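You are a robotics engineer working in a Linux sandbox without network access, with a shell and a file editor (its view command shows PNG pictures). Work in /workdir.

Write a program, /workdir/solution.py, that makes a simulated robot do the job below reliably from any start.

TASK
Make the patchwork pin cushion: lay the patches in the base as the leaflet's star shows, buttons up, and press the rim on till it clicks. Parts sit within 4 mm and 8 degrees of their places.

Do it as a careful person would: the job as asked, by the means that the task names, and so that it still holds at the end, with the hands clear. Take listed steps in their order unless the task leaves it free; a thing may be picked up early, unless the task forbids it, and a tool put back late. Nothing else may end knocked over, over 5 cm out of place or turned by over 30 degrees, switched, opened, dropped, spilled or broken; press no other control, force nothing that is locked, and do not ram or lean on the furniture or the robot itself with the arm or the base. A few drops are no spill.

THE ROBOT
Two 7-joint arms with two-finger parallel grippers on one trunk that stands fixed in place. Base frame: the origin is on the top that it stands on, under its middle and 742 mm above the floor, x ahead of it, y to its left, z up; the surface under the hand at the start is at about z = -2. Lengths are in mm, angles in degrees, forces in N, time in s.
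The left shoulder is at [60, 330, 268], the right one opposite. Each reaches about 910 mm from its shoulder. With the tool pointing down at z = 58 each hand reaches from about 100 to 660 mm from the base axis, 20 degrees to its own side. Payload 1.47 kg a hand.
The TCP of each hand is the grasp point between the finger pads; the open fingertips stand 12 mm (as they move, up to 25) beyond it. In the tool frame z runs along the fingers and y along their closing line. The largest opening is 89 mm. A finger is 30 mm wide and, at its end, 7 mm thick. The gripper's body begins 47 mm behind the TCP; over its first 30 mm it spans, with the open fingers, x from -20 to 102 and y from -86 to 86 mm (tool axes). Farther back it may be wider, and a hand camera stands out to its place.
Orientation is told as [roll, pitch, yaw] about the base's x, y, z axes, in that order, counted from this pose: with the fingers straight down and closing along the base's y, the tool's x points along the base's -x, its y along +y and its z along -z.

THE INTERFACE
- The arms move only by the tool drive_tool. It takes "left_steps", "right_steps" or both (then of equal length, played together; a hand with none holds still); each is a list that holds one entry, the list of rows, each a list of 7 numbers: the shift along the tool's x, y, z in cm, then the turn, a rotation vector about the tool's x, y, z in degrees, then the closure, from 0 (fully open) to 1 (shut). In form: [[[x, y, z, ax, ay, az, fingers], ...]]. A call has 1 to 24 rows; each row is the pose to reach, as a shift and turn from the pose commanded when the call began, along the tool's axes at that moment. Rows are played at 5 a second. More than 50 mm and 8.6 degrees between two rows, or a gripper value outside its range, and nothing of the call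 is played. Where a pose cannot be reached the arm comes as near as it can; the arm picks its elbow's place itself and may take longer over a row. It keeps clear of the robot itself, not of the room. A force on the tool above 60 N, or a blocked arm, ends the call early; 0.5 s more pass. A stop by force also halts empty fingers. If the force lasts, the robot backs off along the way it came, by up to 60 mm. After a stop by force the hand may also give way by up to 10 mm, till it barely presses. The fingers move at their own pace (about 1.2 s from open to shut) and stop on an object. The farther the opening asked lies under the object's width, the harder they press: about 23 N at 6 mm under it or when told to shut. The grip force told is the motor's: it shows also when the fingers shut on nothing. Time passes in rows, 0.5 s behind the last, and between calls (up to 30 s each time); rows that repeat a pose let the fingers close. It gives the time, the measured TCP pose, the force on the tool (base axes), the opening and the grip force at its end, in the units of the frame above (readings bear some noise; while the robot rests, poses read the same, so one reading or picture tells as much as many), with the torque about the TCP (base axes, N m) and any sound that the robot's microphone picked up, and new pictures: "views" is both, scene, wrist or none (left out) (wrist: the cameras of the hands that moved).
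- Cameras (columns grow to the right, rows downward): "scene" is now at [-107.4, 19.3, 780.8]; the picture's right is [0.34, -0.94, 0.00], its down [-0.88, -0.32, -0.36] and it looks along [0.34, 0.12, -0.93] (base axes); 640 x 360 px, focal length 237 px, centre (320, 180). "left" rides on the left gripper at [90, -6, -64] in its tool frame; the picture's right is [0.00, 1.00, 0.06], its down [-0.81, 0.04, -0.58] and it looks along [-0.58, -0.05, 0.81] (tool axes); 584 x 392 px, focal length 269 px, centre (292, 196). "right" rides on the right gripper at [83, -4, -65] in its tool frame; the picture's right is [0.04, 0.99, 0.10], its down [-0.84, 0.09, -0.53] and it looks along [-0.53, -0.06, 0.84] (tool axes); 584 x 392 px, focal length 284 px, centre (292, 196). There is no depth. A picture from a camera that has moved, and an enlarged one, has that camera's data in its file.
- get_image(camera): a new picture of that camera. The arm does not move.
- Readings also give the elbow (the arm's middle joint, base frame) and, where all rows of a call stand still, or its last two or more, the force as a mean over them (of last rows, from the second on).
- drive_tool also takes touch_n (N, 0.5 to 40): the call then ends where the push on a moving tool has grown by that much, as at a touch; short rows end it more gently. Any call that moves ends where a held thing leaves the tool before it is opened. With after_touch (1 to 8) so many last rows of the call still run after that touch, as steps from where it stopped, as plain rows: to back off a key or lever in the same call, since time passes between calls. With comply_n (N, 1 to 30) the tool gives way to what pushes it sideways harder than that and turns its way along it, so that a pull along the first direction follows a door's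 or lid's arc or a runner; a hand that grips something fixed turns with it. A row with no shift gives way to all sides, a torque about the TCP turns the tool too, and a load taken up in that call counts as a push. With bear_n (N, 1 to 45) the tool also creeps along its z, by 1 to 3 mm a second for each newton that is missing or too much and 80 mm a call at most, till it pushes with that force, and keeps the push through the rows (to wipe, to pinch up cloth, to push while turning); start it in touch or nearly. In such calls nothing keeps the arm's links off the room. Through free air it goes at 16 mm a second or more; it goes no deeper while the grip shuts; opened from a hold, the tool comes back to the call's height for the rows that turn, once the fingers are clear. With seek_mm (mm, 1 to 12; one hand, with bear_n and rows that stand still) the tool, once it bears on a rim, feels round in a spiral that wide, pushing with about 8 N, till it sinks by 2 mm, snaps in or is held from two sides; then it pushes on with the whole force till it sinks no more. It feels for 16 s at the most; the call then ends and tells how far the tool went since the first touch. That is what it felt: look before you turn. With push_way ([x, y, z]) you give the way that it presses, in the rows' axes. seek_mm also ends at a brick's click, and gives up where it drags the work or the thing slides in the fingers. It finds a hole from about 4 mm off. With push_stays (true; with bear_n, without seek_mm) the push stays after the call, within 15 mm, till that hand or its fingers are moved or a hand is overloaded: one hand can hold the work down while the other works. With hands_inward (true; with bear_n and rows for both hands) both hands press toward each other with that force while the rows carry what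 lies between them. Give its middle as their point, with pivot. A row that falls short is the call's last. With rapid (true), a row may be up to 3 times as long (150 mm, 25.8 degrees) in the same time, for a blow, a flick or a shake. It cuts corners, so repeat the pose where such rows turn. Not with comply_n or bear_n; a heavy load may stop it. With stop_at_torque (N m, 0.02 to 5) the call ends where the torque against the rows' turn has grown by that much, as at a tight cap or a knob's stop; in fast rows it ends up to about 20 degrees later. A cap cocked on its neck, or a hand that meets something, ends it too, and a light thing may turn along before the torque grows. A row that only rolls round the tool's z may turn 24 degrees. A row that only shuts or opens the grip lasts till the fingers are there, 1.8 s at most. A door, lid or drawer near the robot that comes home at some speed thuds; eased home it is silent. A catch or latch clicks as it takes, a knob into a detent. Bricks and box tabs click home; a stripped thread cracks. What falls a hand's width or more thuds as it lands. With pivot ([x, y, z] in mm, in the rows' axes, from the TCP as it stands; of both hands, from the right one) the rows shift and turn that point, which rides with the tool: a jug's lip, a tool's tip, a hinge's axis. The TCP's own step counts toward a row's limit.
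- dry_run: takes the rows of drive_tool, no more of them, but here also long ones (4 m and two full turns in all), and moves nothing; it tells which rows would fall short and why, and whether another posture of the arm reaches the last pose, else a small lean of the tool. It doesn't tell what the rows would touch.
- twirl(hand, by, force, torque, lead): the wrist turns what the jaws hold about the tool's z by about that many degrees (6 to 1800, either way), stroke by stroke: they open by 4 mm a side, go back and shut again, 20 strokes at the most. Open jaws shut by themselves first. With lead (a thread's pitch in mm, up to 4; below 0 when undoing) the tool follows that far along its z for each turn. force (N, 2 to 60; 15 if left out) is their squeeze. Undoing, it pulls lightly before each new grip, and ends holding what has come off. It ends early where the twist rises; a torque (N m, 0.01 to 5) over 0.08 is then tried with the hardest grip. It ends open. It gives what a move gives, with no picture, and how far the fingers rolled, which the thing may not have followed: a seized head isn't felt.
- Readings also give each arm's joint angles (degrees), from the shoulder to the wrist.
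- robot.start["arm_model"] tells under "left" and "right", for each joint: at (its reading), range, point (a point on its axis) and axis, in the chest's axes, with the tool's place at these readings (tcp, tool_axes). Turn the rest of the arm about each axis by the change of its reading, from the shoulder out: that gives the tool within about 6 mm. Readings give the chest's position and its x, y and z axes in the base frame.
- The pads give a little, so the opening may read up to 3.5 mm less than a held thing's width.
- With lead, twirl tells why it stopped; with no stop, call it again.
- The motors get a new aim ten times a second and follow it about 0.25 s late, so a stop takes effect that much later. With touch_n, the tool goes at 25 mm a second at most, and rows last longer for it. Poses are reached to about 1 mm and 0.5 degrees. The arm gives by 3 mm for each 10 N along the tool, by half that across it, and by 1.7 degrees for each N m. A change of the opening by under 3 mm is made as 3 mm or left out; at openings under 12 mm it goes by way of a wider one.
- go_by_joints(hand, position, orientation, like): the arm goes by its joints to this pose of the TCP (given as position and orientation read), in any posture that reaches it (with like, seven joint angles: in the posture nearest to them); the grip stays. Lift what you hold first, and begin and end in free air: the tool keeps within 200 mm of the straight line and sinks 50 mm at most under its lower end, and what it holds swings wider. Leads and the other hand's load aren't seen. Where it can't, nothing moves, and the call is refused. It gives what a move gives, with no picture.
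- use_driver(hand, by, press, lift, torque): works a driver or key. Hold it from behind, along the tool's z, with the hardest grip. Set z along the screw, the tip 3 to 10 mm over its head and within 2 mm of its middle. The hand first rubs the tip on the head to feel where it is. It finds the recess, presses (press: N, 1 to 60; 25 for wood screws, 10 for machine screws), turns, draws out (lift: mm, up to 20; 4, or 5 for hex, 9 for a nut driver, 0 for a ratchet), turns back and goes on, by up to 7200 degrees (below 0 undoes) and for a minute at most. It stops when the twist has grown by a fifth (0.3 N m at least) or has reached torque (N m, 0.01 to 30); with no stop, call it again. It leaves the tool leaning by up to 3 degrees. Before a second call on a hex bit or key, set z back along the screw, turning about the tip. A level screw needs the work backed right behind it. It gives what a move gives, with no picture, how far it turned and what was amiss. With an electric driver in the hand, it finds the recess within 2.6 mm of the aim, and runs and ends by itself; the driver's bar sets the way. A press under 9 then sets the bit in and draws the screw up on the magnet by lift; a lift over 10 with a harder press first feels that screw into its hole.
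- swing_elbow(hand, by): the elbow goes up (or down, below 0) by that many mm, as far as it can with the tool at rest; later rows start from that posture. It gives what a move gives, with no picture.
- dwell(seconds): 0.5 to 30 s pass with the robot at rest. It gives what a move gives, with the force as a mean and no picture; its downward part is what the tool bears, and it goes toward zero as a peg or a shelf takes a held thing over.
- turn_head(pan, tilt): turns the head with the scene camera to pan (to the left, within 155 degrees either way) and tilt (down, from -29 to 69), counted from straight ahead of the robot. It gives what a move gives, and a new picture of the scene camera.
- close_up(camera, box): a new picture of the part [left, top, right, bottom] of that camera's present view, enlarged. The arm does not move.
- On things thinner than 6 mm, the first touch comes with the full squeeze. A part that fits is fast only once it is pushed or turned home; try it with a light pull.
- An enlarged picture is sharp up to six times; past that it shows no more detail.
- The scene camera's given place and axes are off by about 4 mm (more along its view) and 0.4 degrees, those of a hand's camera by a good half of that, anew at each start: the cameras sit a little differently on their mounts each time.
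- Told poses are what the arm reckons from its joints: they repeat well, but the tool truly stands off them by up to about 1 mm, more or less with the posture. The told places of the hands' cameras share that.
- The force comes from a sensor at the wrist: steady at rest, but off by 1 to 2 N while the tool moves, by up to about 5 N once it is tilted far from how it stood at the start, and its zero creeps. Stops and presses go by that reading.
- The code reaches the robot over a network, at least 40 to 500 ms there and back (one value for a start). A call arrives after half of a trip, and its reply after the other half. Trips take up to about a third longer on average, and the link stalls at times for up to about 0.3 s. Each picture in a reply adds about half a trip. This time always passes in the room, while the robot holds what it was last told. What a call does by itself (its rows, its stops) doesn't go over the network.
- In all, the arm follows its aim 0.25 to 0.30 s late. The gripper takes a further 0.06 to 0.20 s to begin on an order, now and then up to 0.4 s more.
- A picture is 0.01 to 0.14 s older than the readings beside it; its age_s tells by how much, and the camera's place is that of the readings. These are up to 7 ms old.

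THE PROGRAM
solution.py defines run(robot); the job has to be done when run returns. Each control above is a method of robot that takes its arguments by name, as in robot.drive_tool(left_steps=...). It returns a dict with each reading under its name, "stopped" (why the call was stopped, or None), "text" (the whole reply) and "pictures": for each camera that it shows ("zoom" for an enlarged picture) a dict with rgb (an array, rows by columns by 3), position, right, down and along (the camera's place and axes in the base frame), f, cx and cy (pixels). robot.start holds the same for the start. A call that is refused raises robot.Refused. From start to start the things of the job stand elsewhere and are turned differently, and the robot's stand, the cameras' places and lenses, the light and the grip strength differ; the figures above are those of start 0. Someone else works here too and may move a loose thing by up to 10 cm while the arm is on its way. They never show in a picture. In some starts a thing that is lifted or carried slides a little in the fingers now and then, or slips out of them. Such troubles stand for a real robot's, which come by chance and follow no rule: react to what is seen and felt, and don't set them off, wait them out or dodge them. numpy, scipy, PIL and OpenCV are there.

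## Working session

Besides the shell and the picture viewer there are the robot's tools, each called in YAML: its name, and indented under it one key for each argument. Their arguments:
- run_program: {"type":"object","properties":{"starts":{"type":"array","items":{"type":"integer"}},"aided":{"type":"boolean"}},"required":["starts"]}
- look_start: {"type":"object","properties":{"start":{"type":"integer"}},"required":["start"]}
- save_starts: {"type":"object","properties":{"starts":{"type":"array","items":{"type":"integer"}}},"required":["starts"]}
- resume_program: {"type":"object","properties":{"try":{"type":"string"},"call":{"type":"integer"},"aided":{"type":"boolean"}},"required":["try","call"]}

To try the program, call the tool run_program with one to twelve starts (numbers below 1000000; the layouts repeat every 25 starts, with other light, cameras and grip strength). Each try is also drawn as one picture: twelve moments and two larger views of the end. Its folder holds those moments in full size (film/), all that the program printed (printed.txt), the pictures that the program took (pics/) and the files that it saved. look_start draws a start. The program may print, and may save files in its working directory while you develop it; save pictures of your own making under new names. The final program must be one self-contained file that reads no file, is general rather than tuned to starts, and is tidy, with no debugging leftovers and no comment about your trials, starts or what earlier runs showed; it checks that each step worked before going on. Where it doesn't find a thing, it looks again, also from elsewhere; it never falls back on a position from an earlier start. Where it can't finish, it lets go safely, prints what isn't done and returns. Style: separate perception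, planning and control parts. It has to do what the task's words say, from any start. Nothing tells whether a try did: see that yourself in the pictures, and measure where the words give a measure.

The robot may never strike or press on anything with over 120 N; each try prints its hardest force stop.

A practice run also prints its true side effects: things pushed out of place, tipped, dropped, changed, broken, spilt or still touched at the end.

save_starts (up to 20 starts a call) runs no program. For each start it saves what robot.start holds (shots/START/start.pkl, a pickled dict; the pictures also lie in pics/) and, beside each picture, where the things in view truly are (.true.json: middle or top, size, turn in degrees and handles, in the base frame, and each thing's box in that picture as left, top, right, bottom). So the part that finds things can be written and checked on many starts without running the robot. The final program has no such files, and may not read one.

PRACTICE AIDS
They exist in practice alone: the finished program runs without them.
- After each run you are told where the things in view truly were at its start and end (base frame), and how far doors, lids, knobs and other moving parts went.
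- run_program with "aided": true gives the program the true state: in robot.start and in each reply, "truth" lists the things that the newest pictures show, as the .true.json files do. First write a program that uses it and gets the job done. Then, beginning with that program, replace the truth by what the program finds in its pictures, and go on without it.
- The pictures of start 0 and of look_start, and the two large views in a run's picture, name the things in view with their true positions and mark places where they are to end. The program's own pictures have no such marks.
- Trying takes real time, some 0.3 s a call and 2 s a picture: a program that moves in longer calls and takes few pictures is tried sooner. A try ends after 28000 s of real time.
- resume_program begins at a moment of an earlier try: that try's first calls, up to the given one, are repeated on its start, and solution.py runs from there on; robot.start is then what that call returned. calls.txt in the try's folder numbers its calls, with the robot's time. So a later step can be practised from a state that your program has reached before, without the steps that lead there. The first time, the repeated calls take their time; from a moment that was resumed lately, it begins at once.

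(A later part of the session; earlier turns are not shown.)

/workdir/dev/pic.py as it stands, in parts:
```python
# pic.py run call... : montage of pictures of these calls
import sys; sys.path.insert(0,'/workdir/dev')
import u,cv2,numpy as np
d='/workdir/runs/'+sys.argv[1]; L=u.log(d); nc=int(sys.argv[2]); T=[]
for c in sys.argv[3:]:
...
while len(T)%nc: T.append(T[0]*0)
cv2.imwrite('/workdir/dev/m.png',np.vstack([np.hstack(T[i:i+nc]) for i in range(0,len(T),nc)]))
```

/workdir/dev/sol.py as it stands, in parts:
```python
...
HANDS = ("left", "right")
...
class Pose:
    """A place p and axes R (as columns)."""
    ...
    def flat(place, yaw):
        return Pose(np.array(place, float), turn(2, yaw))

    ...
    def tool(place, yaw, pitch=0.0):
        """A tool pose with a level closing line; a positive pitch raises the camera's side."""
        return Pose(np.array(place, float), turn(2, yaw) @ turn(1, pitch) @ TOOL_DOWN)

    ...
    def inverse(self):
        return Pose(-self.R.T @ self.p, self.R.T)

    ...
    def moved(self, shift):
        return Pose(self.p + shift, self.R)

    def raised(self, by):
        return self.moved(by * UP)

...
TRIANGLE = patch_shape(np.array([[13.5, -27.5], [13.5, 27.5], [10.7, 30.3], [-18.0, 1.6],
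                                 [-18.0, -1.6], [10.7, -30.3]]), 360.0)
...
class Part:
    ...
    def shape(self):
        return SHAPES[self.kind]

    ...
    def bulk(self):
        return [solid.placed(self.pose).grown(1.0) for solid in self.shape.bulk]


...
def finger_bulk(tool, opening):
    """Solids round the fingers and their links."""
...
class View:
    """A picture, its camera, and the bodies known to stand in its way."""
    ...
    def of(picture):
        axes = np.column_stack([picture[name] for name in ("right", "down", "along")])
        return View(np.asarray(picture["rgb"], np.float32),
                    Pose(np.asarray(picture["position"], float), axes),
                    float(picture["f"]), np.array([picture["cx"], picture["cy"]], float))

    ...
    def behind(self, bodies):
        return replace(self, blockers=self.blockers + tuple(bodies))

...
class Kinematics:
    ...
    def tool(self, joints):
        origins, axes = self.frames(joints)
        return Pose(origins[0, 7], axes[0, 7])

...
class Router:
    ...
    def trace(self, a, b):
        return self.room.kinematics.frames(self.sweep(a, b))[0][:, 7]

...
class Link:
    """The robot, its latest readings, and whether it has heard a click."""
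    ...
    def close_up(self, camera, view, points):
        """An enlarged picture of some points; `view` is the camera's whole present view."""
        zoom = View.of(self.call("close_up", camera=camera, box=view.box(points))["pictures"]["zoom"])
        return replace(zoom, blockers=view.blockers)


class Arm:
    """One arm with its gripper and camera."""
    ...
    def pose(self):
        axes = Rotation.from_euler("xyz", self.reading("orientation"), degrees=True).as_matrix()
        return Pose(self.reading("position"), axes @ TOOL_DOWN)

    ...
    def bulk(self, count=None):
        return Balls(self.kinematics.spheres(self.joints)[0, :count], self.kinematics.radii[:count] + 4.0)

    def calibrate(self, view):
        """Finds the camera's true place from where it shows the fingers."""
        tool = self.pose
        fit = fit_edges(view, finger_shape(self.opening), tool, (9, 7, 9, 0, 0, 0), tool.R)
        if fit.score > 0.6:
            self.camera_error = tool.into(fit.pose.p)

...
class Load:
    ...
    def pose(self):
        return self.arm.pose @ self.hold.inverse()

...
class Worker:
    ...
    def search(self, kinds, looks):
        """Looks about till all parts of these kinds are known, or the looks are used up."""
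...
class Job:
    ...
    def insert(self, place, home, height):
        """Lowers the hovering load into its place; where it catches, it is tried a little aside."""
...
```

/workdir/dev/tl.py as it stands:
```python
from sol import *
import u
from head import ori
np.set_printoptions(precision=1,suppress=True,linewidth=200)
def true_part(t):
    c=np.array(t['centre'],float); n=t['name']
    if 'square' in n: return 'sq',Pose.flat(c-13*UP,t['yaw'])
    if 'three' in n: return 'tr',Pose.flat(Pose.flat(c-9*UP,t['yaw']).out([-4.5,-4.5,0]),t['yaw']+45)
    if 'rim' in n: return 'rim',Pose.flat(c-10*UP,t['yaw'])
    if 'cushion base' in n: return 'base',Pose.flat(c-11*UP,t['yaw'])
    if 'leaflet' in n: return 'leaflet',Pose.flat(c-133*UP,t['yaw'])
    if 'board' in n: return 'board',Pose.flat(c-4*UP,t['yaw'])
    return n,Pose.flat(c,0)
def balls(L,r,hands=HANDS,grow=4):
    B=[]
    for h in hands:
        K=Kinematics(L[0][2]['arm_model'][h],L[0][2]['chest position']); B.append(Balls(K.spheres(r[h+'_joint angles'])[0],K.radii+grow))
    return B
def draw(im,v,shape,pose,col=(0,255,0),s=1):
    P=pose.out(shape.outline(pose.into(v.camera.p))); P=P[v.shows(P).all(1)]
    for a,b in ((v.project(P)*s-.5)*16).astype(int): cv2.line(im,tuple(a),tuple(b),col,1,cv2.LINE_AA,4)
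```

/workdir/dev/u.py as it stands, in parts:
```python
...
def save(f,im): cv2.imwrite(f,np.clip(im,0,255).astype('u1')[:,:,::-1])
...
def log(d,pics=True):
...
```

run_program:
  starts: [0,1,2,3,4,5,6,7]

```text
start 0: the program ran to its end; ended at 247 s after 164 calls; force stops 0; side effects: patch red5 is still touched; picture: runs/013_start0/film.png
truly, at the start (base frame, mm): square patch middle [403.0, 333.0, 19.0], turned -82.0 degrees; square patch middle [401.0, 418.0, 19.0], turned -83.0 degrees; square patch middle [86.0, -82.0, 11.0], turned -93.0 degrees; square patch middle [293.0, 495.0, 19.0], turned -91.0 degrees; three-cornered patch middle [201.0, 28.0, 15.0], turned -86.0 degrees; three-cornered patch middle [392.0, 505.0, 15.0], turned -91.0 degrees; three-cornered patch middle [291.0, 420.0, 15.0], turned -83.0 degrees; three-cornered patch middle [-9.0, -188.0, 7.0], turned 148.0 degrees; three-cornered patch middle [307.0, 327.0, 15.0], turned 90.0 degrees; three-cornered patch middle [413.0, 243.0, 15.0], turned 96.0 degrees; cushion rim middle [360.0, -179.0, 16.0], turned -92.0 degrees; pin cushion leaflet middle [602.0, 233.0, 131.0], turned -87.0 degrees; brown project board middle [308.0, 175.0, 2.0], turned -88.0 degrees; weighted cushion base middle [263.0, 174.0, 17.0], turned -88.0 degrees; teal t-shirt middle [664.0, -195.0, 26.0], its own corners (two of the hem, then the upper outer ends) [[600.0, -179.0, 0.0], [632.0, -265.0, 0.0], [663.0, -291.0, -1.0], [617.0, -114.0, -1.0]], the middle of its top edge [764.0, -213.0, 0.0], 20% lying open
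truly, at the end (base frame, mm): square patch middle [403.0, 333.0, 19.0], turned -82.0 degrees; square patch middle [212.0, 221.0, 29.0], turned -178.0 degrees; square patch middle [312.0, 130.0, 29.0], turned -87.0 degrees; square patch middle [310.0, 224.0, 29.0], turned -88.0 degrees; square patch middle [216.0, 124.0, 29.0], turned -178.0 degrees; three-cornered patch middle [192.0, 418.0, 84.0], turned -87.0 degrees; three-cornered patch middle [266.0, 140.0, 25.0], turned -167.0 degrees; three-cornered patch middle [393.0, 505.0, 15.0], turned -91.0 degrees; three-cornered patch middle [300.0, 182.0, 25.0], turned -93.0 degrees; three-cornered patch middle [201.0, 323.0, 15.0], turned 88.0 degrees; three-cornered patch middle [-9.0, -188.0, 7.0], turned 148.0 degrees; three-cornered patch middle [307.0, 327.0, 15.0], turned 90.0 degrees; three-cornered patch middle [413.0, 243.0, 15.0], turned 96.0 degrees; cushion rim middle [360.0, -179.0, 16.0], turned -92.0 degrees; weighted cushion base middle [263.0, 174.0, 17.0], turned -88.0 degrees; brown project board middle [308.0, 175.0, 2.0], turned -88.0 degrees
Trying again: go_by_joints was refused: it found no way there; nothing moved
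Trying again: go_by_joints was refused: it found no way there; nothing moved
Trying again: go_by_joints was refused: it found no way there; nothing moved
Trying again: go_by_joints was refused: it found no way there; nothing moved
Not done: go_by_joints was refused: it found no way there; nothing moved

start 1: the program ran to its end; ended at 731 s after 530 calls; force stops 0; side effects: patch cream12 is still touched; picture: runs/013_start1/film.png
truly, at the start (base frame, mm): square patch middle [456.0, 30.0, 13.0], turned -73.0 degrees; square patch middle [224.0, 155.0, 13.0], turned -83.0 degrees; square patch middle [440.0, 114.0, 13.0], turned -74.0 degrees; square patch middle [322.0, 173.0, 13.0], turned -82.0 degrees; three-cornered patch middle [234.0, 81.0, 9.0], turned -75.0 degrees; three-cornered patch middle [303.0, -303.0, 9.0], turned -77.0 degrees; three-cornered patch middle [419.0, 198.0, 9.0], turned -82.0 degrees; three-cornered patch middle [332.0, 99.0, 9.0], turned -74.0 degrees; three-cornered patch middle [257.0, -11.0, 9.0], turned 97.0 degrees; three-cornered patch middle [328.0, -396.0, 9.0], turned 104.0 degrees; three-cornered patch middle [362.0, 9.0, 9.0], turned 99.0 degrees; three-cornered patch middle [479.0, -57.0, 9.0], turned 105.0 degrees; cushion rim middle [520.0, -388.0, 10.0], turned -70.0 degrees; pin cushion leaflet middle [660.0, 19.0, 125.0], turned -72.0 degrees; brown project board middle [386.0, -140.0, -3.0], turned -79.0 degrees; weighted cushion base middle [342.0, -149.0, 12.0], turned -79.0 degrees
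truly, at the end (base frame, mm): square patch middle [456.0, 30.0, 13.0], turned -73.0 degrees; square patch middle [285.0, -110.0, 23.0], turned -81.0 degrees; square patch middle [376.0, -93.0, 23.0], turned -79.0 degrees; square patch middle [303.0, -206.0, 23.0], turned 101.0 degrees; square patch middle [397.0, -183.0, 23.0], turned -80.0 degrees; three-cornered patch middle [356.0, -182.0, 19.0], turned -171.0 degrees; three-cornered patch middle [377.0, -134.0, 19.0], turned -79.0 degrees; three-cornered patch middle [307.0, -162.0, 19.0], turned 100.0 degrees; three-cornered patch middle [328.0, -114.0, 19.0], turned 10.0 degrees; three-cornered patch middle [197.0, -4.0, 7.0], turned -136.0 degrees; three-cornered patch middle [328.0, -396.0, 9.0], turned 104.0 degrees; three-cornered patch middle [513.0, -248.0, 9.0], turned 90.0 degrees; three-cornered patch middle [398.0, -147.0, 38.0], turned 97.0 degrees; cushion rim middle [520.0, -388.0, 10.0], turned -70.0 degrees; brown project board middle [386.0, -140.0, -3.0], turned -79.0 degrees; weighted cushion base middle [342.0, -148.0, 12.0], turned -79.0 degrees
Trying again: a red patch does not go into its place
Trying again: a red patch does not go into its place
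Trying again: a cream patch does not go into its place
Trying again: a cream patch does not go into its place
Trying again: a cream patch does not go into its place
Trying again: a cream patch does not go into its place
Not done: a cream patch does not go into its place

start 2: the program ran to its end; ended at 625 s after 343 calls; force stops 0; side effects: patch red7 on the floor; picture: runs/013_start2/film.png
truly, at the start (base frame, mm): square patch middle [469.0, 128.0, 14.0], turned -43.0 degrees; square patch middle [584.0, -333.0, 14.0], turned 74.0 degrees; square patch middle [400.0, -212.0, 14.0], turned 83.0 degrees; square patch middle [864.0, 228.0, 6.0], turned -107.0 degrees; square patch middle [487.0, -312.0, 14.0], turned 75.0 degrees; three-cornered patch middle [604.0, -261.0, 10.0], turned 82.0 degrees; three-cornered patch middle [687.0, 120.0, 10.0], turned 80.0 degrees; three-cornered patch middle [258.0, -273.0, 2.0], turned 41.0 degrees; three-cornered patch middle [506.0, -240.0, 10.0], turned 83.0 degrees; three-cornered patch middle [617.0, -167.0, 10.0], turned -106.0 degrees; three-cornered patch middle [927.0, 301.0, 2.0], turned -23.0 degrees; three-cornered patch middle [513.0, -146.0, 10.0], turned -104.0 degrees; three-cornered patch middle [430.0, -39.0, 10.0], turned -98.0 degrees; cushion rim middle [515.0, 272.0, 11.0], turned -107.0 degrees; pin cushion leaflet middle [249.0, -12.0, 126.0], turned 82.0 degrees; brown project board middle [548.0, 2.0, -2.0], turned 78.0 degrees
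truly, at the end (base frame, mm): square patch middle [469.0, 128.0, 14.0], turned -43.0 degrees; square patch middle [553.0, 47.0, 24.0], turned 78.0 degrees; square patch middle [534.0, -45.0, 24.0], turned 78.0 degrees; square patch middle [649.0, 30.0, 24.0], turned 168.0 degrees; square patch middle [629.0, -65.0, 24.0], turned 78.0 degrees; three-cornered patch middle [632.0, -10.0, 20.0], turned -105.0 degrees; three-cornered patch middle [555.0, -8.0, 20.0], turned 76.0 degrees; three-cornered patch middle [592.0, 30.0, 20.0], turned -12.0 degrees; three-cornered patch middle [617.0, -167.0, 10.0], turned -106.0 degrees; three-cornered patch middle [927.0, 301.0, 2.0], turned -23.0 degrees; three-cornered patch middle [513.0, -146.0, 10.0], turned -104.0 degrees; three-cornered patch middle [430.0, -39.0, 10.0], turned -98.0 degrees; cushion rim middle [515.0, 272.0, 11.0], turned -107.0 degrees
Trying again: a red patch does not go into its place
Trying again: go_by_joints was refused: it found no way there; nothing moved
Trying again: a red patch slipped out of the fingers
Trying again: a red part is nowhere to be seen
Trying again: a red part is nowhere to be seen
Not done: a red part is nowhere to be seen

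start 3: the program ran to its end; ended at 528 s after 344 calls; force stops 0; side effects: patch cream10 is still touched; picture: runs/013_start3/film.png
truly, at the start (base frame, mm): square patch middle [478.0, 212.0, 17.0], turned -90.0 degrees; square patch middle [290.0, 396.0, 17.0], turned -100.0 degrees; square patch middle [486.0, 296.0, 17.0], turned -91.0 degrees; square patch middle [70.0, -204.0, 9.0], turned -11.0 degrees; square patch middle [390.0, 387.0, 17.0], turned -99.0 degrees; three-cornered patch middle [279.0, 323.0, 13.0], turned -92.0 degrees; three-cornered patch middle [237.0, -65.0, 13.0], turned -94.0 degrees; three-cornered patch middle [489.0, 383.0, 13.0], turned -99.0 degrees; three-cornered patch middle [378.0, 313.0, 13.0], turned -91.0 degrees; three-cornered patch middle [276.0, 228.0, 13.0], turned 80.0 degrees; three-cornered patch middle [-36.0, -216.0, 5.0], turned -56.0 degrees; three-cornered patch middle [381.0, 218.0, 13.0], turned 82.0 degrees; three-cornered patch middle [475.0, 121.0, 13.0], turned 88.0 degrees; cushion rim middle [398.0, -276.0, 14.0], turned 11.0 degrees; brown project board middle [363.0, 68.0, 0.0], turned -96.0 degrees; weighted cushion base middle [318.0, 72.0, 15.0], turned -96.0 degrees
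truly, at the end (base frame, mm): square patch middle [478.0, 212.0, 17.0], turned -90.0 degrees; square patch middle [274.0, 125.0, 27.0], turned -96.0 degrees; square patch middle [372.0, 116.0, 27.0], turned -96.0 degrees; square patch middle [265.0, 28.0, 27.0], turned -95.0 degrees; square patch middle [361.0, 19.0, 27.0], turned -96.0 degrees; three-cornered patch middle [314.0, 109.0, 23.0], turned -6.0 degrees; three-cornered patch middle [355.0, 73.0, 23.0], turned -93.0 degrees; three-cornered patch middle [281.0, 68.0, 23.0], turned 83.0 degrees; three-cornered patch middle [320.0, 32.0, 23.0], turned 173.0 degrees; three-cornered patch middle [370.0, 59.0, 23.0], turned 84.0 degrees; three-cornered patch middle [264.0, 82.0, 87.0], turned -99.0 degrees; three-cornered patch middle [305.0, 18.0, 23.0], turned -5.0 degrees; three-cornered patch middle [330.0, 125.0, 23.0], turned 175.0 degrees; cushion rim middle [398.0, -276.0, 14.0], turned 11.0 degrees; weighted cushion base middle [318.0, 72.0, 15.0], turned -96.0 degrees; brown project board middle [363.0, 68.0, 0.0], turned -96.0 degrees
Trying again: a red patch slipped out of the fingers
Trying again: the fingers did not come down on a cream patch as they should
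Trying again: the fingers did not come down on a cream patch as they should
Trying again: the fingers did not come down on a cream patch as they should
Trying again: a cream patch is not seen clearly in the fingers
Not done: a cream patch is not seen clearly in the fingers

start 4: the program ran to its end; ended at 496 s after 288 calls; force stops 0; side effects: none; picture: runs/013_start4/film.png
truly, at the start (base frame, mm): square patch middle [412.0, 234.0, 13.0], turned -74.0 degrees; square patch middle [180.0, 359.0, 13.0], turned -84.0 degrees; square patch middle [396.0, 317.0, 13.0], turned -75.0 degrees; square patch middle [151.0, -221.0, 5.0], turned -132.0 degrees; square patch middle [279.0, 377.0, 13.0], turned -83.0 degrees; three-cornered patch middle [190.0, 285.0, 9.0], turned -76.0 degrees; three-cornered patch middle [258.0, -99.0, 9.0], turned -78.0 degrees; three-cornered patch middle [375.0, 402.0, 9.0], turned -83.0 degrees; three-cornered patch middle [288.0, 303.0, 9.0], turned -75.0 degrees; three-cornered patch middle [213.0, 193.0, 9.0], turned 96.0 degrees; three-cornered patch middle [192.0, -341.0, 1.0], turned -140.0 degrees; three-cornered patch middle [318.0, 213.0, 9.0], turned 98.0 degrees; three-cornered patch middle [435.0, 146.0, 9.0], turned 104.0 degrees; cushion rim middle [483.0, -205.0, 10.0], turned 37.0 degrees; pin cushion leaflet middle [620.0, 186.0, 125.0], turned -84.0 degrees; weighted cushion base middle [297.0, 55.0, 11.0], turned -80.0 degrees
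truly, at the end (base frame, mm): square patch middle [412.0, 234.0, 13.0], turned -74.0 degrees; square patch middle [260.0, -2.0, 23.0], turned 11.0 degrees; square patch middle [334.0, 110.0, 23.0], turned -80.0 degrees; square patch middle [353.0, 17.0, 23.0], turned -169.0 degrees; square patch middle [240.0, 93.0, 23.0], turned 10.0 degrees; three-cornered patch middle [263.0, 40.0, 19.0], turned 98.0 degrees; three-cornered patch middle [334.0, 69.0, 19.0], turned -80.0 degrees; three-cornered patch middle [311.0, 20.0, 19.0], turned -170.0 degrees; three-cornered patch middle [286.0, 89.0, 19.0], turned 16.0 degrees; three-cornered patch middle [352.0, 60.0, 19.0], turned 102.0 degrees; three-cornered patch middle [192.0, -341.0, 1.0], turned -140.0 degrees; three-cornered patch middle [303.0, -1.0, 19.0], turned 12.0 degrees; three-cornered patch middle [242.0, 48.0, 19.0], turned -78.0 degrees; cushion rim middle [483.0, -205.0, 10.0], turned 37.0 degrees; weighted cushion base middle [297.0, 54.0, 11.0], turned -80.0 degrees; brown project board middle [341.0, 63.0, -4.0], turned -80.0 degrees
Trying again: the fingers did not come down on a cream patch as they should
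Trying again: the fingers did not come down on a cream patch as they should
Trying again: the fingers did not come down on a cream patch as they should
Trying again: the fingers did not come down on a cream patch as they should
Not done: the fingers did not come down on a cream patch as they should

start 5: the program ran to its end; ended at 823 s after 527 calls; force stops 0; side effects: none; picture: runs/013_start5/film.png
truly, at the start (base frame, mm): square patch middle [491.0, 289.0, 20.0], turned -92.0 degrees; square patch middle [310.0, 480.0, 20.0], turned -102.0 degrees; square patch middle [502.0, 373.0, 20.0], turned -93.0 degrees; square patch middle [109.0, -218.0, 12.0], turned -105.0 degrees; square patch middle [409.0, 466.0, 20.0], turned -101.0 degrees; three-cornered patch middle [296.0, 406.0, 16.0], turned -94.0 degrees; three-cornered patch middle [242.0, 20.0, 16.0], turned -96.0 degrees; three-cornered patch middle [508.0, 460.0, 16.0], turned -101.0 degrees; three-cornered patch middle [395.0, 393.0, 16.0], turned -93.0 degrees; three-cornered patch middle [290.0, 312.0, 16.0], turned 78.0 degrees; three-cornered patch middle [134.0, -82.0, 8.0], turned 11.0 degrees; three-cornered patch middle [229.0, 395.0, 8.0], turned -56.0 degrees; three-cornered patch middle [486.0, 199.0, 16.0], turned 86.0 degrees; cushion rim middle [429.0, -140.0, 17.0], turned 65.0 degrees; pin cushion leaflet middle [673.0, 196.0, 132.0], turned -94.0 degrees; weighted cushion base middle [327.0, 155.0, 18.0], turned -98.0 degrees
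truly, at the end (base frame, mm): square patch middle [327.0, 154.0, 30.0], turned -97.0 degrees; square patch middle [272.0, 113.0, 30.0], turned 172.0 degrees; square patch middle [380.0, 197.0, 30.0], turned -97.0 degrees; square patch middle [285.0, 209.0, 30.0], turned 172.0 degrees; square patch middle [368.0, 100.0, 30.0], turned 171.0 degrees; three-cornered patch middle [328.0, 198.0, 26.0], turned -8.0 degrees; three-cornered patch middle [371.0, 156.0, 26.0], turned -97.0 degrees; three-cornered patch middle [282.0, 153.0, 26.0], turned 83.0 degrees; three-cornered patch middle [328.0, 112.0, 26.0], turned 173.0 degrees; three-cornered patch middle [340.0, 208.0, 26.0], turned 172.0 degrees; three-cornered patch middle [378.0, 142.0, 26.0], turned 82.0 degrees; three-cornered patch middle [273.0, 167.0, 26.0], turned -96.0 degrees; three-cornered patch middle [313.0, 101.0, 26.0], turned -7.0 degrees; cushion rim middle [429.0, -140.0, 17.0], turned 65.0 degrees
Trying again: a cream patch does not go into its place
Trying again: a cream patch does not go into its place
Trying again: the rim is not where it was seen
Trying again: the rim is not where it was seen
Trying again: a rim part is nowhere to be seen
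Trying again: a rim part is nowhere to be seen
Not done: a rim part is nowhere to be seen

start 6: the program ran to its end; ended at 548 s after 403 calls; force stops 0; side effects: patch cream9 is still touched; picture: runs/013_start6/film.png
truly, at the start (base frame, mm): square patch middle [388.0, -101.0, 15.0], turned 82.0 degrees; square patch middle [545.0, -312.0, 15.0], turned 72.0 degrees; square patch middle [367.0, -183.0, 15.0], turned 81.0 degrees; square patch middle [919.0, 184.0, 7.0], turned 160.0 degrees; square patch middle [448.0, -287.0, 15.0], turned 73.0 degrees; three-cornered patch middle [568.0, -240.0, 11.0], turned 80.0 degrees; three-cornered patch middle [668.0, 136.0, 11.0], turned 78.0 degrees; three-cornered patch middle [350.0, -268.0, 11.0], turned 73.0 degrees; three-cornered patch middle [471.0, -215.0, 11.0], turned 81.0 degrees; three-cornered patch middle [585.0, -148.0, 11.0], turned -108.0 degrees; three-cornered patch middle [853.0, 323.0, 3.0], turned 2.0 degrees; three-cornered patch middle [482.0, -121.0, 11.0], turned -106.0 degrees; three-cornered patch middle [404.0, -11.0, 11.0], turned -100.0 degrees; cushion rim middle [519.0, 305.0, 12.0], turned 77.0 degrees; pin cushion leaflet middle [225.0, 4.0, 127.0], turned 77.0 degrees; brown project board middle [524.0, 24.0, -1.0], turned 76.0 degrees
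truly, at the end (base frame, mm): square patch middle [388.0, -101.0, 15.0], turned 82.0 degrees; square patch middle [532.0, 70.0, 25.0], turned 75.0 degrees; square patch middle [508.0, -22.0, 25.0], turned 75.0 degrees; square patch middle [625.0, 49.0, 25.0], turned 165.0 degrees; square patch middle [602.0, -43.0, 25.0], turned 73.0 degrees; three-cornered patch middle [604.0, 12.0, 21.0], turned -105.0 degrees; three-cornered patch middle [530.0, 15.0, 21.0], turned 74.0 degrees; three-cornered patch middle [565.0, -26.0, 21.0], turned 162.0 degrees; three-cornered patch middle [570.0, 50.0, 21.0], turned -15.0 degrees; three-cornered patch middle [518.0, 32.0, 78.0], turned -107.0 degrees; three-cornered patch middle [853.0, 323.0, 3.0], turned 2.0 degrees; three-cornered patch middle [707.0, -126.0, 3.0], turned 179.0 degrees; three-cornered patch middle [404.0, -11.0, 11.0], turned -100.0 degrees; cushion rim middle [519.0, 305.0, 12.0], turned 77.0 degrees; brown project board middle [524.0, 25.0, -1.0], turned 76.0 degrees; weighted cushion base middle [567.0, 13.0, 14.0], turned 76.0 degrees
Trying again: a cream patch does not go into its place
Trying again: a cream patch does not go into its place
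Trying again: a cream patch does not go into its place
Trying again: the place is out of reach
Not done: the place is out of reach

start 7: the program ran to its end; ended at 627 s after 368 calls; force stops 0; side effects: patch cream12 is still touched; picture: runs/013_start7/film.png
truly, at the start (base frame, mm): square patch middle [407.0, -120.0, 19.0], turned 90.0 degrees; square patch middle [595.0, -305.0, 19.0], turned 80.0 degrees; square patch middle [399.0, -205.0, 19.0], turned 89.0 degrees; square patch middle [887.0, 228.0, 11.0], turned -53.0 degrees; square patch middle [495.0, -295.0, 19.0], turned 81.0 degrees; three-cornered patch middle [606.0, -231.0, 15.0], turned 88.0 degrees; three-cornered patch middle [648.0, 157.0, 15.0], turned 86.0 degrees; three-cornered patch middle [396.0, -292.0, 15.0], turned 81.0 degrees; three-cornered patch middle [507.0, -221.0, 15.0], turned 89.0 degrees; three-cornered patch middle [680.0, -121.0, 7.0], turned 126.0 degrees; three-cornered patch middle [770.0, 274.0, 7.0], turned -74.0 degrees; three-cornered patch middle [504.0, -126.0, 15.0], turned -98.0 degrees; three-cornered patch middle [410.0, -30.0, 15.0], turned -92.0 degrees; cushion rim middle [478.0, 371.0, 15.0], turned -93.0 degrees; pin cushion leaflet middle [240.0, -73.0, 131.0], turned 85.0 degrees; brown project board middle [522.0, 24.0, 2.0], turned 84.0 degrees
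truly, at the end (base frame, mm): square patch middle [408.0, -120.0, 19.0], turned 90.0 degrees; square patch middle [523.0, 67.0, 29.0], turned 84.0 degrees; square patch middle [518.0, -24.0, 29.0], turned 84.0 degrees; square patch middle [620.0, 63.0, 29.0], turned 174.0 degrees; square patch middle [612.0, -30.0, 29.0], turned 84.0 degrees; three-cornered patch middle [606.0, 23.0, 25.0], turned -96.0 degrees; three-cornered patch middle [563.0, 55.0, 25.0], turned -8.0 degrees; three-cornered patch middle [572.0, -17.0, 25.0], turned 174.0 degrees; three-cornered patch middle [531.0, 16.0, 25.0], turned 82.0 degrees; three-cornered patch middle [680.0, -121.0, 7.0], turned 126.0 degrees; three-cornered patch middle [770.0, 274.0, 7.0], turned -74.0 degrees; three-cornered patch middle [570.0, 179.0, 15.0], turned -1.0 degrees; three-cornered patch middle [514.0, 33.0, 83.0], turned -98.0 degrees; cushion rim middle [478.0, 371.0, 15.0], turned -93.0 degrees; brown project board middle [523.0, 24.0, 2.0], turned 84.0 degrees; weighted cushion base middle [568.0, 19.0, 17.0], turned 84.0 degrees
Trying again: a red patch does not go into its place
Trying again: a cream patch does not go into its place
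Trying again: a cream patch does not go into its place
Trying again: the place is out of reach
Trying again: the place is out of reach
Not done: the place is out of reach
```

```bash
cd /workdir; for s in 1 6; do echo == $s; grep -E "lower|slid|laid|PRINT|NOT|HEARD|STOP|failed" runs/013_start$s/trace.txt | cut -c1-130 | head -48; done
```

```text
== 1
#34 65s lower <0.3 0.3 -0.0 y0.1 t0.2> [0.3 0.  0.5]
#35 67s slid <-1.3 -1.0 0.5 y-0.0 t0.5> [-0.3 -2.3 -0.3]
#38 70s laid blue fit<381.3 -89.9 10.3 y10.8 t0.0> s0.62 v1.00 [1.4 1.4 0. ] 0.2 1.0
#53 96s lower <1.0 0.6 -0.9 y0.1 t0.1> [0.3 0.2 0. ]
#54 97s slid <-0.9 0.0 -0.0 y0.1 t0.2> [-1.2  2.2 -0.2]
#57 100s laid blue fit<399.4 -188.6 13.2 y10.1 t1.4> s0.73 v1.00 [ 1.3 -2.6  1.9] -0.4 1.0
#72 125s lower <-0.4 0.6 -0.2 y0.2 t0.1> [0.5 0.  0.5]
#73 127s slid <0.7 -0.9 -0.2 y-0.3 t0.1> [0.2 0.  0. ]
#76 130s laid blue fit<284.9 -109.3 10.4 y9.1 t0.0> s0.65 v1.00 [-0.2  0.1 -0. ] -1.5 1.0
#91 157s lower <-0.8 0.0 0.0 y-0.2 t0.1> [ 0.1 -0.1  0.7]
#92 158s slid <0.6 -0.5 0.1 y0.4 t0.4> [0.7 1.  0.3]
#95 162s laid blue fit<302.9 -205.9 10.6 y100.8 t0.0> s0.60 v0.95 [-0.7 -0.8  0. ] 0.4 1.0
#115 195s lower <0.1 -0.1 5.3 y-0.2 t0.1> [-0.2 -0.6  0.5]
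#121 202s lower <0.1 0.3 5.0 y0.4 t0.1> [ 0.3 -0.5  0.4]
#127 210s lower <0.3 -0.1 5.0 y-0.1 t0.0> [ 0.  -0.1  0.5]
#133 216s lower <0.8 -0.7 12.5 y-0.1 t0.1> [ 0.4 -1.3 -0.2]
#139 223s lower <-0.9 0.3 5.1 y0.0 t0.0> [0.1 0.  0.4]
#145 229s lower <1.0 -0.4 13.4 y-0.1 t0.2> [ 0.7 -2.5  0. ]
#151 236s lower <-1.3 0.8 5.0 y0.0 t0.6> [-0.2 -0.5  0.1]
#152 237s PRINT Trying again: a red patch does not go into its place
#156 247s lower <-0.2 -0.2 -2.8 y0.2 t0.1> [ 0.1 -0.8 -0.2]
#173 270s lower <-0.0 -0.1 5.6 y-0.0 t0.2> [-0.3 -0.3  0.2]
#179 278s lower <0.9 -0.2 5.4 y-0.1 t0.3> [-0.6 -0.7  0. ]
#185 285s lower <-0.1 0.3 5.6 y0.3 t0.3> [ 0.  -1.   0.4]
#191 292s lower <-0.2 -0.3 5.4 y0.0 t0.3> [-0.3 -0.7  0.2]
#197 299s lower <0.3 0.3 5.3 y-0.3 t0.4> [-0.7 -0.4  0.6]
#203 305s lower <-0.1 -0.3 16.3 y0.1 t0.1> [-0.7 -0.9  0.1]
#209 312s lower <-0.4 0.5 5.3 y0.1 t0.1> [-0.8 -0.4 -0.2]
#210 313s PRINT Trying again: a red patch does not go into its place
#214 324s lower <0.0 0.3 -2.6 y-0.1 t0.1> [-1.  -0.4  0.4]
#231 349s lower <0.5 0.2 4.8 y0.2 t0.3> [-0.8 -0.3  0.5]
#232 350s slid <0.1 -0.2 5.8 y-0.3 t0.2> [ 0.1 -1.7 -0.3]
#235 353s laid red fit<370.8 -130.9 10.5 y-35.1 t0.0> s0.55 v1.00 [-6.6  1.7 -0. ] -0.7 0.9
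#250 377s lower <-0.2 -0.2 4.2 y-0.0 t0.1> [-1.1 -0.8  0.3]
#251 379s slid <0.3 0.1 4.2 y-0.0 t0.1> [ 0.2 -0.1  0.1]
#254 382s laid red fit<321.8 -121.0 6.0 y53.7 t1.1> s0.60 v1.00 [-4.4 -8.1 -3.8] -1.8 0.9
#269 406s lower <0.4 0.3 4.8 y-0.1 t0.3> [-1.  -0.6  0.4]
#270 408s slid <-0.2 -0.1 5.8 y-0.2 t0.2> [-1.8 -1.3 -0.1]
#273 411s laid red fit<360.4 -174.3 6.2 y-125.9 t1.0> s0.64 v1.00 [ 3.8  9.2 -3.8] -1.6 0.9
#288 436s lower <0.2 -0.1 4.0 y-0.0 t0.1> [-1.  -1.   0.3]
#289 437s slid <-0.2 0.3 4.6 y-0.0 t0.1> [-0.8 -1.1 -0.2]
#292 441s laid red fit<311.3 -166.0 9.8 y145.6 t0.0> s0.55 v1.00 [ 5.8 -1.7  0. ] 0.1 0.9
#307 462s lower <-0.2 0.5 12.4 y-0.2 t0.2> [-0.8 -1.4 -0.3]
#313 468s lower <-0.1 -0.1 12.4 y0.1 t0.2> [-1.4 -0.9  0.8]
#319 474s lower <-0.0 0.2 11.7 y0.2 t0.1> [-1.3 -0.6  0.3]
#325 480s lower <0.5 -0.6 12.7 y0.1 t0.1> [-1.  -1.   0.5]
#331 486s lower <0.0 0.3 11.9 y-0.3 t0.4> [-1.  -1.2  0.4]
#337 492s lower <-0.1 0.3 12.1 y0.3 t0.1> [-1.8 -0.8  0.9]
== 6
#51 93s lower <0.3 0.1 0.9 y0.0 t0.1> [ 0.4 -0.2  0.2]
#52 95s slid <-0.4 -0.2 1.6 y0.0 t0.1> [ 0.6  0.  -0.1]
#55 98s laid blue fit<506.3 -22.6 11.0 y75.2 t0.0> s0.62 v1.00 [-1.2  1.8  0. ] -0.2 1.0
#73 128s lower <0.7 0.4 1.0 y0.1 t0.1> [ 0.2 -0.3  0. ]
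#74 129s slid <0.6 0.5 1.1 y0.1 t0.3> [-1.8  1.5 -0.3]
#77 132s laid blue fit<603.5 -48.0 9.6 y75.9 t3.4> s0.71 v1.00 [-2.8 -2.9 -2.3] 0.4 1.0
#92 154s lower <0.4 0.1 0.5 y0.0 t0.1> [ 0.2 -0.4  0.2]
#93 155s slid <-0.1 -0.5 1.3 y0.0 t0.1> [ 0.5 -0.5 -0.2]
#96 158s laid blue fit<531.6 72.8 12.2 y75.2 t0.0> s0.61 v1.00 [0.6 1.1 0. ] -0.3 1.0
#110 190s lower <0.5 0.2 -8.2 y-0.1 t0.1> [ 0.  -0.1  0.9]
#130 223s lower <0.6 -0.6 0.1 y0.2 t0.1> [ 0.  -0.4  0.8]
#131 225s slid <-0.4 0.3 0.3 y-0.3 t0.1> [ 0.1 -0.9  0.8]
#134 228s laid blue fit<627.3 49.2 16.3 y75.6 t2.0> s0.60 v0.77 [ 1.8 -1.3  3.8] 0.1 0.9
#152 259s lower <-0.1 -0.0 4.5 y-0.0 t0.2> [ 0.4 -0.2  0.8]
#153 261s slid <0.0 -0.0 4.4 y-0.0 t0.3> [0.  0.5 0.4]
#156 264s laid red fit<533.6 7.3 7.1 y118.8 t0.9> s0.64 v1.00 [-4.6 -8.1 -4.7] -1.5 0.9
#174 292s lower <0.1 -0.4 4.2 y-0.2 t0.1> [ 0.3 -0.9  0.4]
#175 294s slid <0.2 0.3 4.3 y-0.2 t0.1> [ 1.3 -0.4 -0.4]
#178 297s laid red fit<563.7 47.1 12.3 y30.1 t0.0> s0.61 v1.00 [-6.3  1.3 -0. ] -0.4 0.9
#193 321s lower <-0.1 0.2 2.9 y0.1 t0.2> [-0.4 -0.4  0.4]
#194 322s slid <0.0 -0.0 2.8 y0.0 t0.3> [ 0.  -1.4 -0.2]
#197 325s laid red fit<599.6 19.4 7.6 y-60.2 t0.9> s0.62 v1.00 [ 3.6  7.9 -4.6] -0.8 0.9
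#212 347s lower <0.3 -0.3 6.6 y0.2 t0.1> [-0.1 -0.4  0.1]
#218 354s lower <0.1 0.0 6.6 y-0.3 t0.1> [-0.3 -0.5 -0.2]
#224 359s lower <0.4 0.4 8.3 y-0.0 t0.2> [-0.7 -0.6 -0.1]
#230 366s lower <-0.4 0.4 1.8 y0.2 t0.1> [-0.2 -0.3  0. ]
#231 368s slid <-0.5 -0.2 2.8 y-0.2 t0.3> [-1.  -0.1 -0.4]
#234 370s laid red fit<568.8 -22.1 12.2 y-152.6 t0.0> s0.60 v1.00 [ 3.7 -0.8  0. ] -3.2 0.9
#249 394s lower <0.0 0.1 14.7 y0.0 t0.1> [-0.8 -1.   0.8]
#255 398s lower <-0.1 0.1 16.3 y0.1 t0.2> [ 0.  -0.3 -0.2]
#261 403s lower <-0.1 0.4 16.3 y-0.0 t0.3> [-0.1 -0.4  0. ]
#267 408s lower <0.4 -0.6 16.1 y-0.1 t0.2> [-0.4 -0.2  0.4]
#273 412s lower <-0.0 0.3 15.9 y-0.0 t0.2> [ 0.1 -0.5 -0.2]
#279 417s lower <-0.3 -0.1 16.0 y-0.0 t0.3> [ 0.  -0.2 -0.2]
#285 421s lower <0.4 0.3 16.4 y-0.0 t0.5> [-0.2 -0.5 -0.3]
#286 422s PRINT Trying again: a cream patch does not go into its place
#290 433s lower <-0.5 0.3 -4.0 y-0.1 t0.2> [-0.1 -0.3  0.4]
#307 454s lower <0.1 0.3 14.5 y0.0 t0.1> [-0.3 -0.6  0.3]
#313 459s lower <0.1 -0.3 14.7 y0.1 t0.1> [ 0.  -0.5  0.2]
#319 464s lower <-0.7 0.1 11.5 y0.0 t0.1> [ 0.2 -0.2 -0.4]
#325 469s lower <0.5 0.3 14.1 y0.1 t0.1> [-0.5 -0.4  0.5]
#331 474s lower <0.4 0.1 12.7 y-0.1 t0.4> [ 0.  -0.3 -0.3]
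#337 479s lower <0.2 -0.0 13.3 y-0.3 t0.1> [-0.3 -0.2 -0.2]
#343 484s lower <-0.7 0.2 14.8 y-0.1 t0.1> [-0.1 -0.6  0.3]
#344 485s PRINT Trying again: a cream patch does not go into its place
#348 493s lower <-0.2 0.3 2.7 y-0.2 t0.3> [ 0.  -0.4  0.4]
#365 514s lower <1.4 0.4 13.3 y-0.2 t0.3> [-0.3  0.  -0.2]
#371 520s lower <-0.0 -0.3 14.4 y0.1 t0.1> [-0.3 -0.1  0.2]
```

```bash
cd /workdir && awk -F'[# ]' '$2>=96 && $2<=116' runs/013_start1/trace.txt | cut -c1-160;  awk -F'[# ]' '$2>=135 && $2<=156' runs/013_start6/trace.txt | cut -c1-160; for s in 0 1 2 3 4 5 6 7; do echo $s $(grep -E "inspect|pick touch|gripped|lower" runs/013_start$s/trace.txt | awk '/inspect/{printf "| %s ",$4; n=0} /touch/{printf "r%s ",$6} /gripped/{printf "o%s ",$4} /lower/{if(n++==0)printf "L%s ",$6}'); done
```

```text
#102 175s plainly fit<300.0 -299.3 2.1 y-32.2 t0.0> s0.63 v1.00 fit<300.2 -299.3 2.0 y-32.3 t0.5> s0.63 v1.00
#102 175s inspect red <304.4 -298.5 3.0 y-32.8 t0.0> [0.86] fit<300.0 -299.3 2.1 y-32.2 t0.0> s0.63 v1.00
#104 181s pick touch True -1.7 0.0
#106 184s gripped 10.3 12.3
#109 188s plainly fit<375.5 -130.0 69.1 y-30.5 t0.2> s0.44 v0.80 fit<377.9 -132.1 73.2 y-33.7 t2.2> s0.57 v0.80
#109 188s load fit<377.9 -132.1 73.2 y-33.7 t2.2> s0.57 v0.80 <-0.2 0.6 4.1 y0.9 t1.9>
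#110 188s base fit<341.5 -148.4 0.2 y10.6 t0.0> s0.71 v0.46 <-0.3 0.7 -0.4 y0.2 t0.0>
#112 191s plainly fit<380.0 -133.3 30.5 y-34.7 t0.1> s0.54 v0.90 fit<381.7 -134.7 31.3 y-34.6 t3.5> s0.66 v0.90
#112 191s load fit<381.7 -134.7 31.3 y-34.6 t3.5> s0.66 v0.90 <3.1 -0.3 0.8 y-0.1 t3.5>
#113 191s base fit<341.4 -148.7 -0.0 y10.6 t0.0> s0.70 v0.47 <-0.2 -0.3 -0.2 y-0.0 t0.0>
#115 195s lower <0.1 -0.1 5.3 y-0.2 t0.1> [-0.2 -0.6  0.5]
#139 240s plainly fit<669.5 131.8 2.4 y122.4 t0.0> s0.63 v1.00 fit<669.2 132.1 2.7 y122.4 t1.1> s0.64 v1.00
#139 240s inspect red <674.6 130.5 3.0 y122.8 t0.0> [0.88] fit<669.5 131.8 2.4 y122.4 t0.0> s0.63 v1.00
#141 246s pick touch True -0.1 0.0
#143 248s gripped 10.4 8.9
#146 252s plainly fit<530.4 11.4 70.5 y121.0 t0.2> s0.42 v0.90 fit<528.0 14.6 74.3 y121.4 t2.3> s0.65 v0.90
#146 252s load fit<528.0 14.6 74.3 y121.4 t2.3> s0.65 v0.90 <0.9 0.1 3.8 y0.7 t2.5>
#147 252s base fit<566.1 13.9 1.9 y75.4 t0.0> s0.78 v0.60 <0.2 1.1 -0.6 y-0.1 t0.0>
#149 255s plainly fit<525.8 16.1 32.2 y120.4 t0.2> s0.65 v0.80 fit<525.6 16.4 32.1 y120.6 t1.4> s0.66 v0.80
#149 255s load fit<525.8 16.1 32.2 y120.4 t0.2> s0.65 v0.80 <-0.3 0.4 0.0 y-0.2 t0.0>
#150 255s base fit<566.7 13.5 1.7 y75.4 t0.0> s0.74 v0.45 <-0.2 -0.7 -0.2 y0.0 t0.0>
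#152 259s lower <-0.1 -0.0 4.5 y-0.0 t0.2> [ 0.4 -0.2  0.8]
#153 261s slid <0.0 -0.0 4.4 y-0.0 t0.3> [0.  0.5 0.4]
#156 264s base fit<566.3 13.8 1.8 y75.4 t0.0> s0.82 v0.53 <0.1 0.4 0.1 y-0.0 t0.0>
#156 264s plainly fit<532.3 10.4 11.8 y119.4 t0.0> s0.56 v1.00 fit<533.6 7.3 7.1 y118.8 t0.9> s0.64 v1.00
#156 264s laid red fit<533.6 7.3 7.1 y118.8 t0.9> s0.64 v1.00 [-4.6 -8.1 -4.7] -1.5 0.9
0 | blue r0.2 o13.3 L-0.1 | blue r0.1 o13.3 L0.6 | blue r1.5 o13.6 L-0.4 | blue r1.8 o13.3 L-0.4 | red r-0.8 o10.9 L3.8 | red r-0.4 o10.4 L0.7 | red r-0.4 o10.4
1 | blue r0.5 o13.7 L-0.0 | blue r-0.3 o13.2 L-0.9 | blue r-0.1 o13.2 L-0.2 | blue r1.0 o13.7 L0.0 | red r-1.7 o10.3 L5.3 | red r-0.6 o10.3 L5.6 | red r-0.8 o10.3 L4.8 | red r-1.9 o10.3 L4.2 | red r-1.8 o10.3 L4.8 | red r-2.2 o10.3 L4.0 | cream r-0.7 o10.8 L12.4 | cream r-0.6 o10.8 L16.0 | cream r-1.0 o10.3 L14.1 | cream r-0.2 o10.3 L16.4
2 | blue r-0.2 o13.6 L0.2 | blue r0.3 o13.6 L1.5 | blue r0.6 o13.2 L0.9 | blue r0.9 o14.0 L-0.4 | red r-1.0 o10.4 L3.4 | red r-0.2 o10.4 L4.0 | red r2.7 o10.4 L7.9 | red r-1.8 o10.4 L5.4 | red r2.1 o10.0 L-7.5 | red r-0.8 o10.0
3 | blue r0.3 o13.6 L-0.3 | blue r1.1 o13.6 L0.0 | blue r1.0 o13.6 L-0.3 | blue r0.8 o14.0 L0.3 | red r-1.0 o11.2 L1.2 | red r-1.1 o10.8 L-0.5 | red r-1.5 o10.8 | red r-0.1 o10.8 L3.5 | red r-0.7 o11.2 L4.0 | cream r-0.6 o11.2 L1.8 | cream r-1.0 o10.4 L6.1 | cream r-0.7 o11.2 L14.2 | cream r6.2 | cream r5.3 | cream r5.3 | cream r5.0 o10.4 L58.5
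4 | blue r1.3 o13.7 L0.1 | blue r0.5 o13.7 L0.3 | blue r1.6 o13.7 L0.4 | blue r0.6 o13.3 L0.4 | red r-0.2 o10.9 L3.8 | red r-0.6 o10.9 L1.1 | red r-0.5 o10.9 L4.6 | red r-0.5 o11.3 L3.7 | cream r-0.4 o10.9 L7.9 | cream r-0.3 o10.9 L14.2 | cream r-0.3 o10.9 L1.3 | cream r23.4 | cream r24.5 | cream r24.8 | cream r24.5
5 | blue r0.2 o13.3 L-0.2 | blue r0.5 o13.3 L0.6 | blue r0.8 o13.7 L-0.3 | blue r-0.1 o13.7 L0.5 | red r-1.0 o10.3 L3.5 | red r-0.7 o10.3 L3.3 | red r1.4 o10.3 L4.4 | red r-0.3 o10.3 L2.3 | cream r-2.1 o10.3 L15.4 | cream r-1.1 o10.3 L3.6 | cream r-1.2 o10.3 L13.0 | cream r-1.5 o10.3 L1.4 | cream r-3.2 o10.3 L6.0 | cream r-2.5 o10.3 L2.6 | yellow r-0.4 o13.3 L-0.5 | rim | rim
6 | blue r2.6 o13.6 L0.9 | blue r1.3 o13.3 L1.0 | blue r1.8 o13.6 L0.5 | blue r0.9 o13.3 L-8.2 | blue r2.0 o13.3 L0.1 | red r-0.1 o10.4 L4.5 | red r2.8 o10.4 L4.2 | red r2.2 o10.4 L2.9 | red r1.0 o10.4 L6.6 | cream r-0.0 o10.4 L14.7 | cream r-1.0 o10.4 L14.5 | cream r-0.1 o10.4 L13.3
7 | blue r0.3 o13.6 L0.5 | blue r-0.9 o13.2 L1.7 | blue r-0.1 o13.2 L0.8 | blue r0.7 o13.6 L0.1 | red r-0.4 o11.2 L3.9 | red r-0.2 o11.2 L4.9 | red r0.0 o11.2 L1.3 | red r-0.7 o10.8 L10.9 | red r-1.3 o10.8 L3.5 | cream r-1.0 o11.2 L16.7 | cream r-1.3 o10.8 L15.5
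```

```bash
cd /workdir && grep -h -A12 '"three' shots/0/pics/*right*.true.json | tr -d ' \n' | cut -c1-400; echo; cat > dev/ov3.py <<'E'
import sys; sys.path.insert(0,'/workdir/dev')
from tl import *
import re
class Rp:
    def __init__(s,run):
        s.L=u.log('/workdir/runs/'+run); s.run=run
        class R: start=s.L[0][2]
        s.link=Link(R); s.arms={h:Arm(s.link,h) for h in HANDS}
        for a in s.arms.values(): a.calibrate(a.lens)
        s.T=[l.rstrip() for l in open('/workdir/runs/'+run+'/trace.txt')]
    def at(s,c):
        for n,kw,r in s.L[:c+1]: s.link.readings.update({k:v for k,v in r.items() if k!='pictures'})
    def view(s,c):
        s.at(c); n,kw,r=s.L[c]; v=View.of(list(r['pictures'].values())[0])
        if kw.get('camera','scene')=='scene': return v,None
        a=s.arms[kw['camera']]; tool=a.pose
        v=replace(v,camera=v.camera.moved(-tool.R@a.camera_error))
        return v.behind([a.bulk(11),*finger_bulk(tool,a.opening)]),a
    def lines(s,pat):
        return [(int(l.split()[0][1:]),l) for l in s.T if re.search(pat,l)]
def poses(l): return [Pose.flat([float(x) for x in m[:3]],float(m[3])) for m in re.findall(r'<(\S+) (\S+) (\S+) y(\S+) t',l)]
def tile(T,nc,w=560,out='/workdir/dev/m.png'):
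    T=[cv2.resize(t,None,fx=w/max(t.shape[:2]),fy=w/max(t.shape[:2]),interpolation=cv2.INTER_AREA) for t in T]; H=max(t.shape[0] for t in T)
    T=[np.pad(t,((0,H-t.shape[0]),(0,w-t.shape[1]),(0,0))) for t in T]
    while len(T)%nc: T.append(T[0]*0)
    u.save(out,np.vstack([np.hstack(T[i:i+nc]) for i in range(0,len(T),nc)]))
def img(v): return np.ascontiguousarray(v.rgb.astype('u1'))
E
cd dev; python - <<'E'
from ov3 import *
T=[]
for run,ci,cg,cl in (('013_start1',102,106,109),('013_start6',139,143,146)):
    R=Rp(run); l=[l for c,l in R.lines('inspect') if c==ci][0]; p=poses(l)[1]
    v,a=R.view(ci); im=img(v); draw(im,v,TRIANGLE,p); T.append(im)
    rise=float([l for c,l in R.lines('pick touch') if c==ci+2][0].split()[5])
    R.at(cg); hold=p.raised(rise).inverse()@a.pose
    v,a=R.view(cl); im=img(v); T.append(im.copy()); draw(im,v,TRIANGLE,a.pose@hold.inverse()); T.append(im)
tile(T,3)
E
```

```text
{"time_s":0.0,"things":[{"name":"squarepatch","centre":[403.0,333.0,19.0],"size":[47.0,47.0,26.0],"yaw":-82.0,"tilt":0,"foot_top_z":[4.0,35.0]},{"name":"squarepatch","centre":[401.0,418.0,19.0],"size":[47.0,47.0,26.0],"yaw":-83.0,"tilt":0,"foot_top_z":[4.0,35.0]},{"name":"squarepatch","centre":[86.0,-82.0,11.0],"size":[47.0,47.0,26.0],"yaw":-93.0,"tilt":0,"foot_top_z":[-4.0,27.0]},{"name":"squarep
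```

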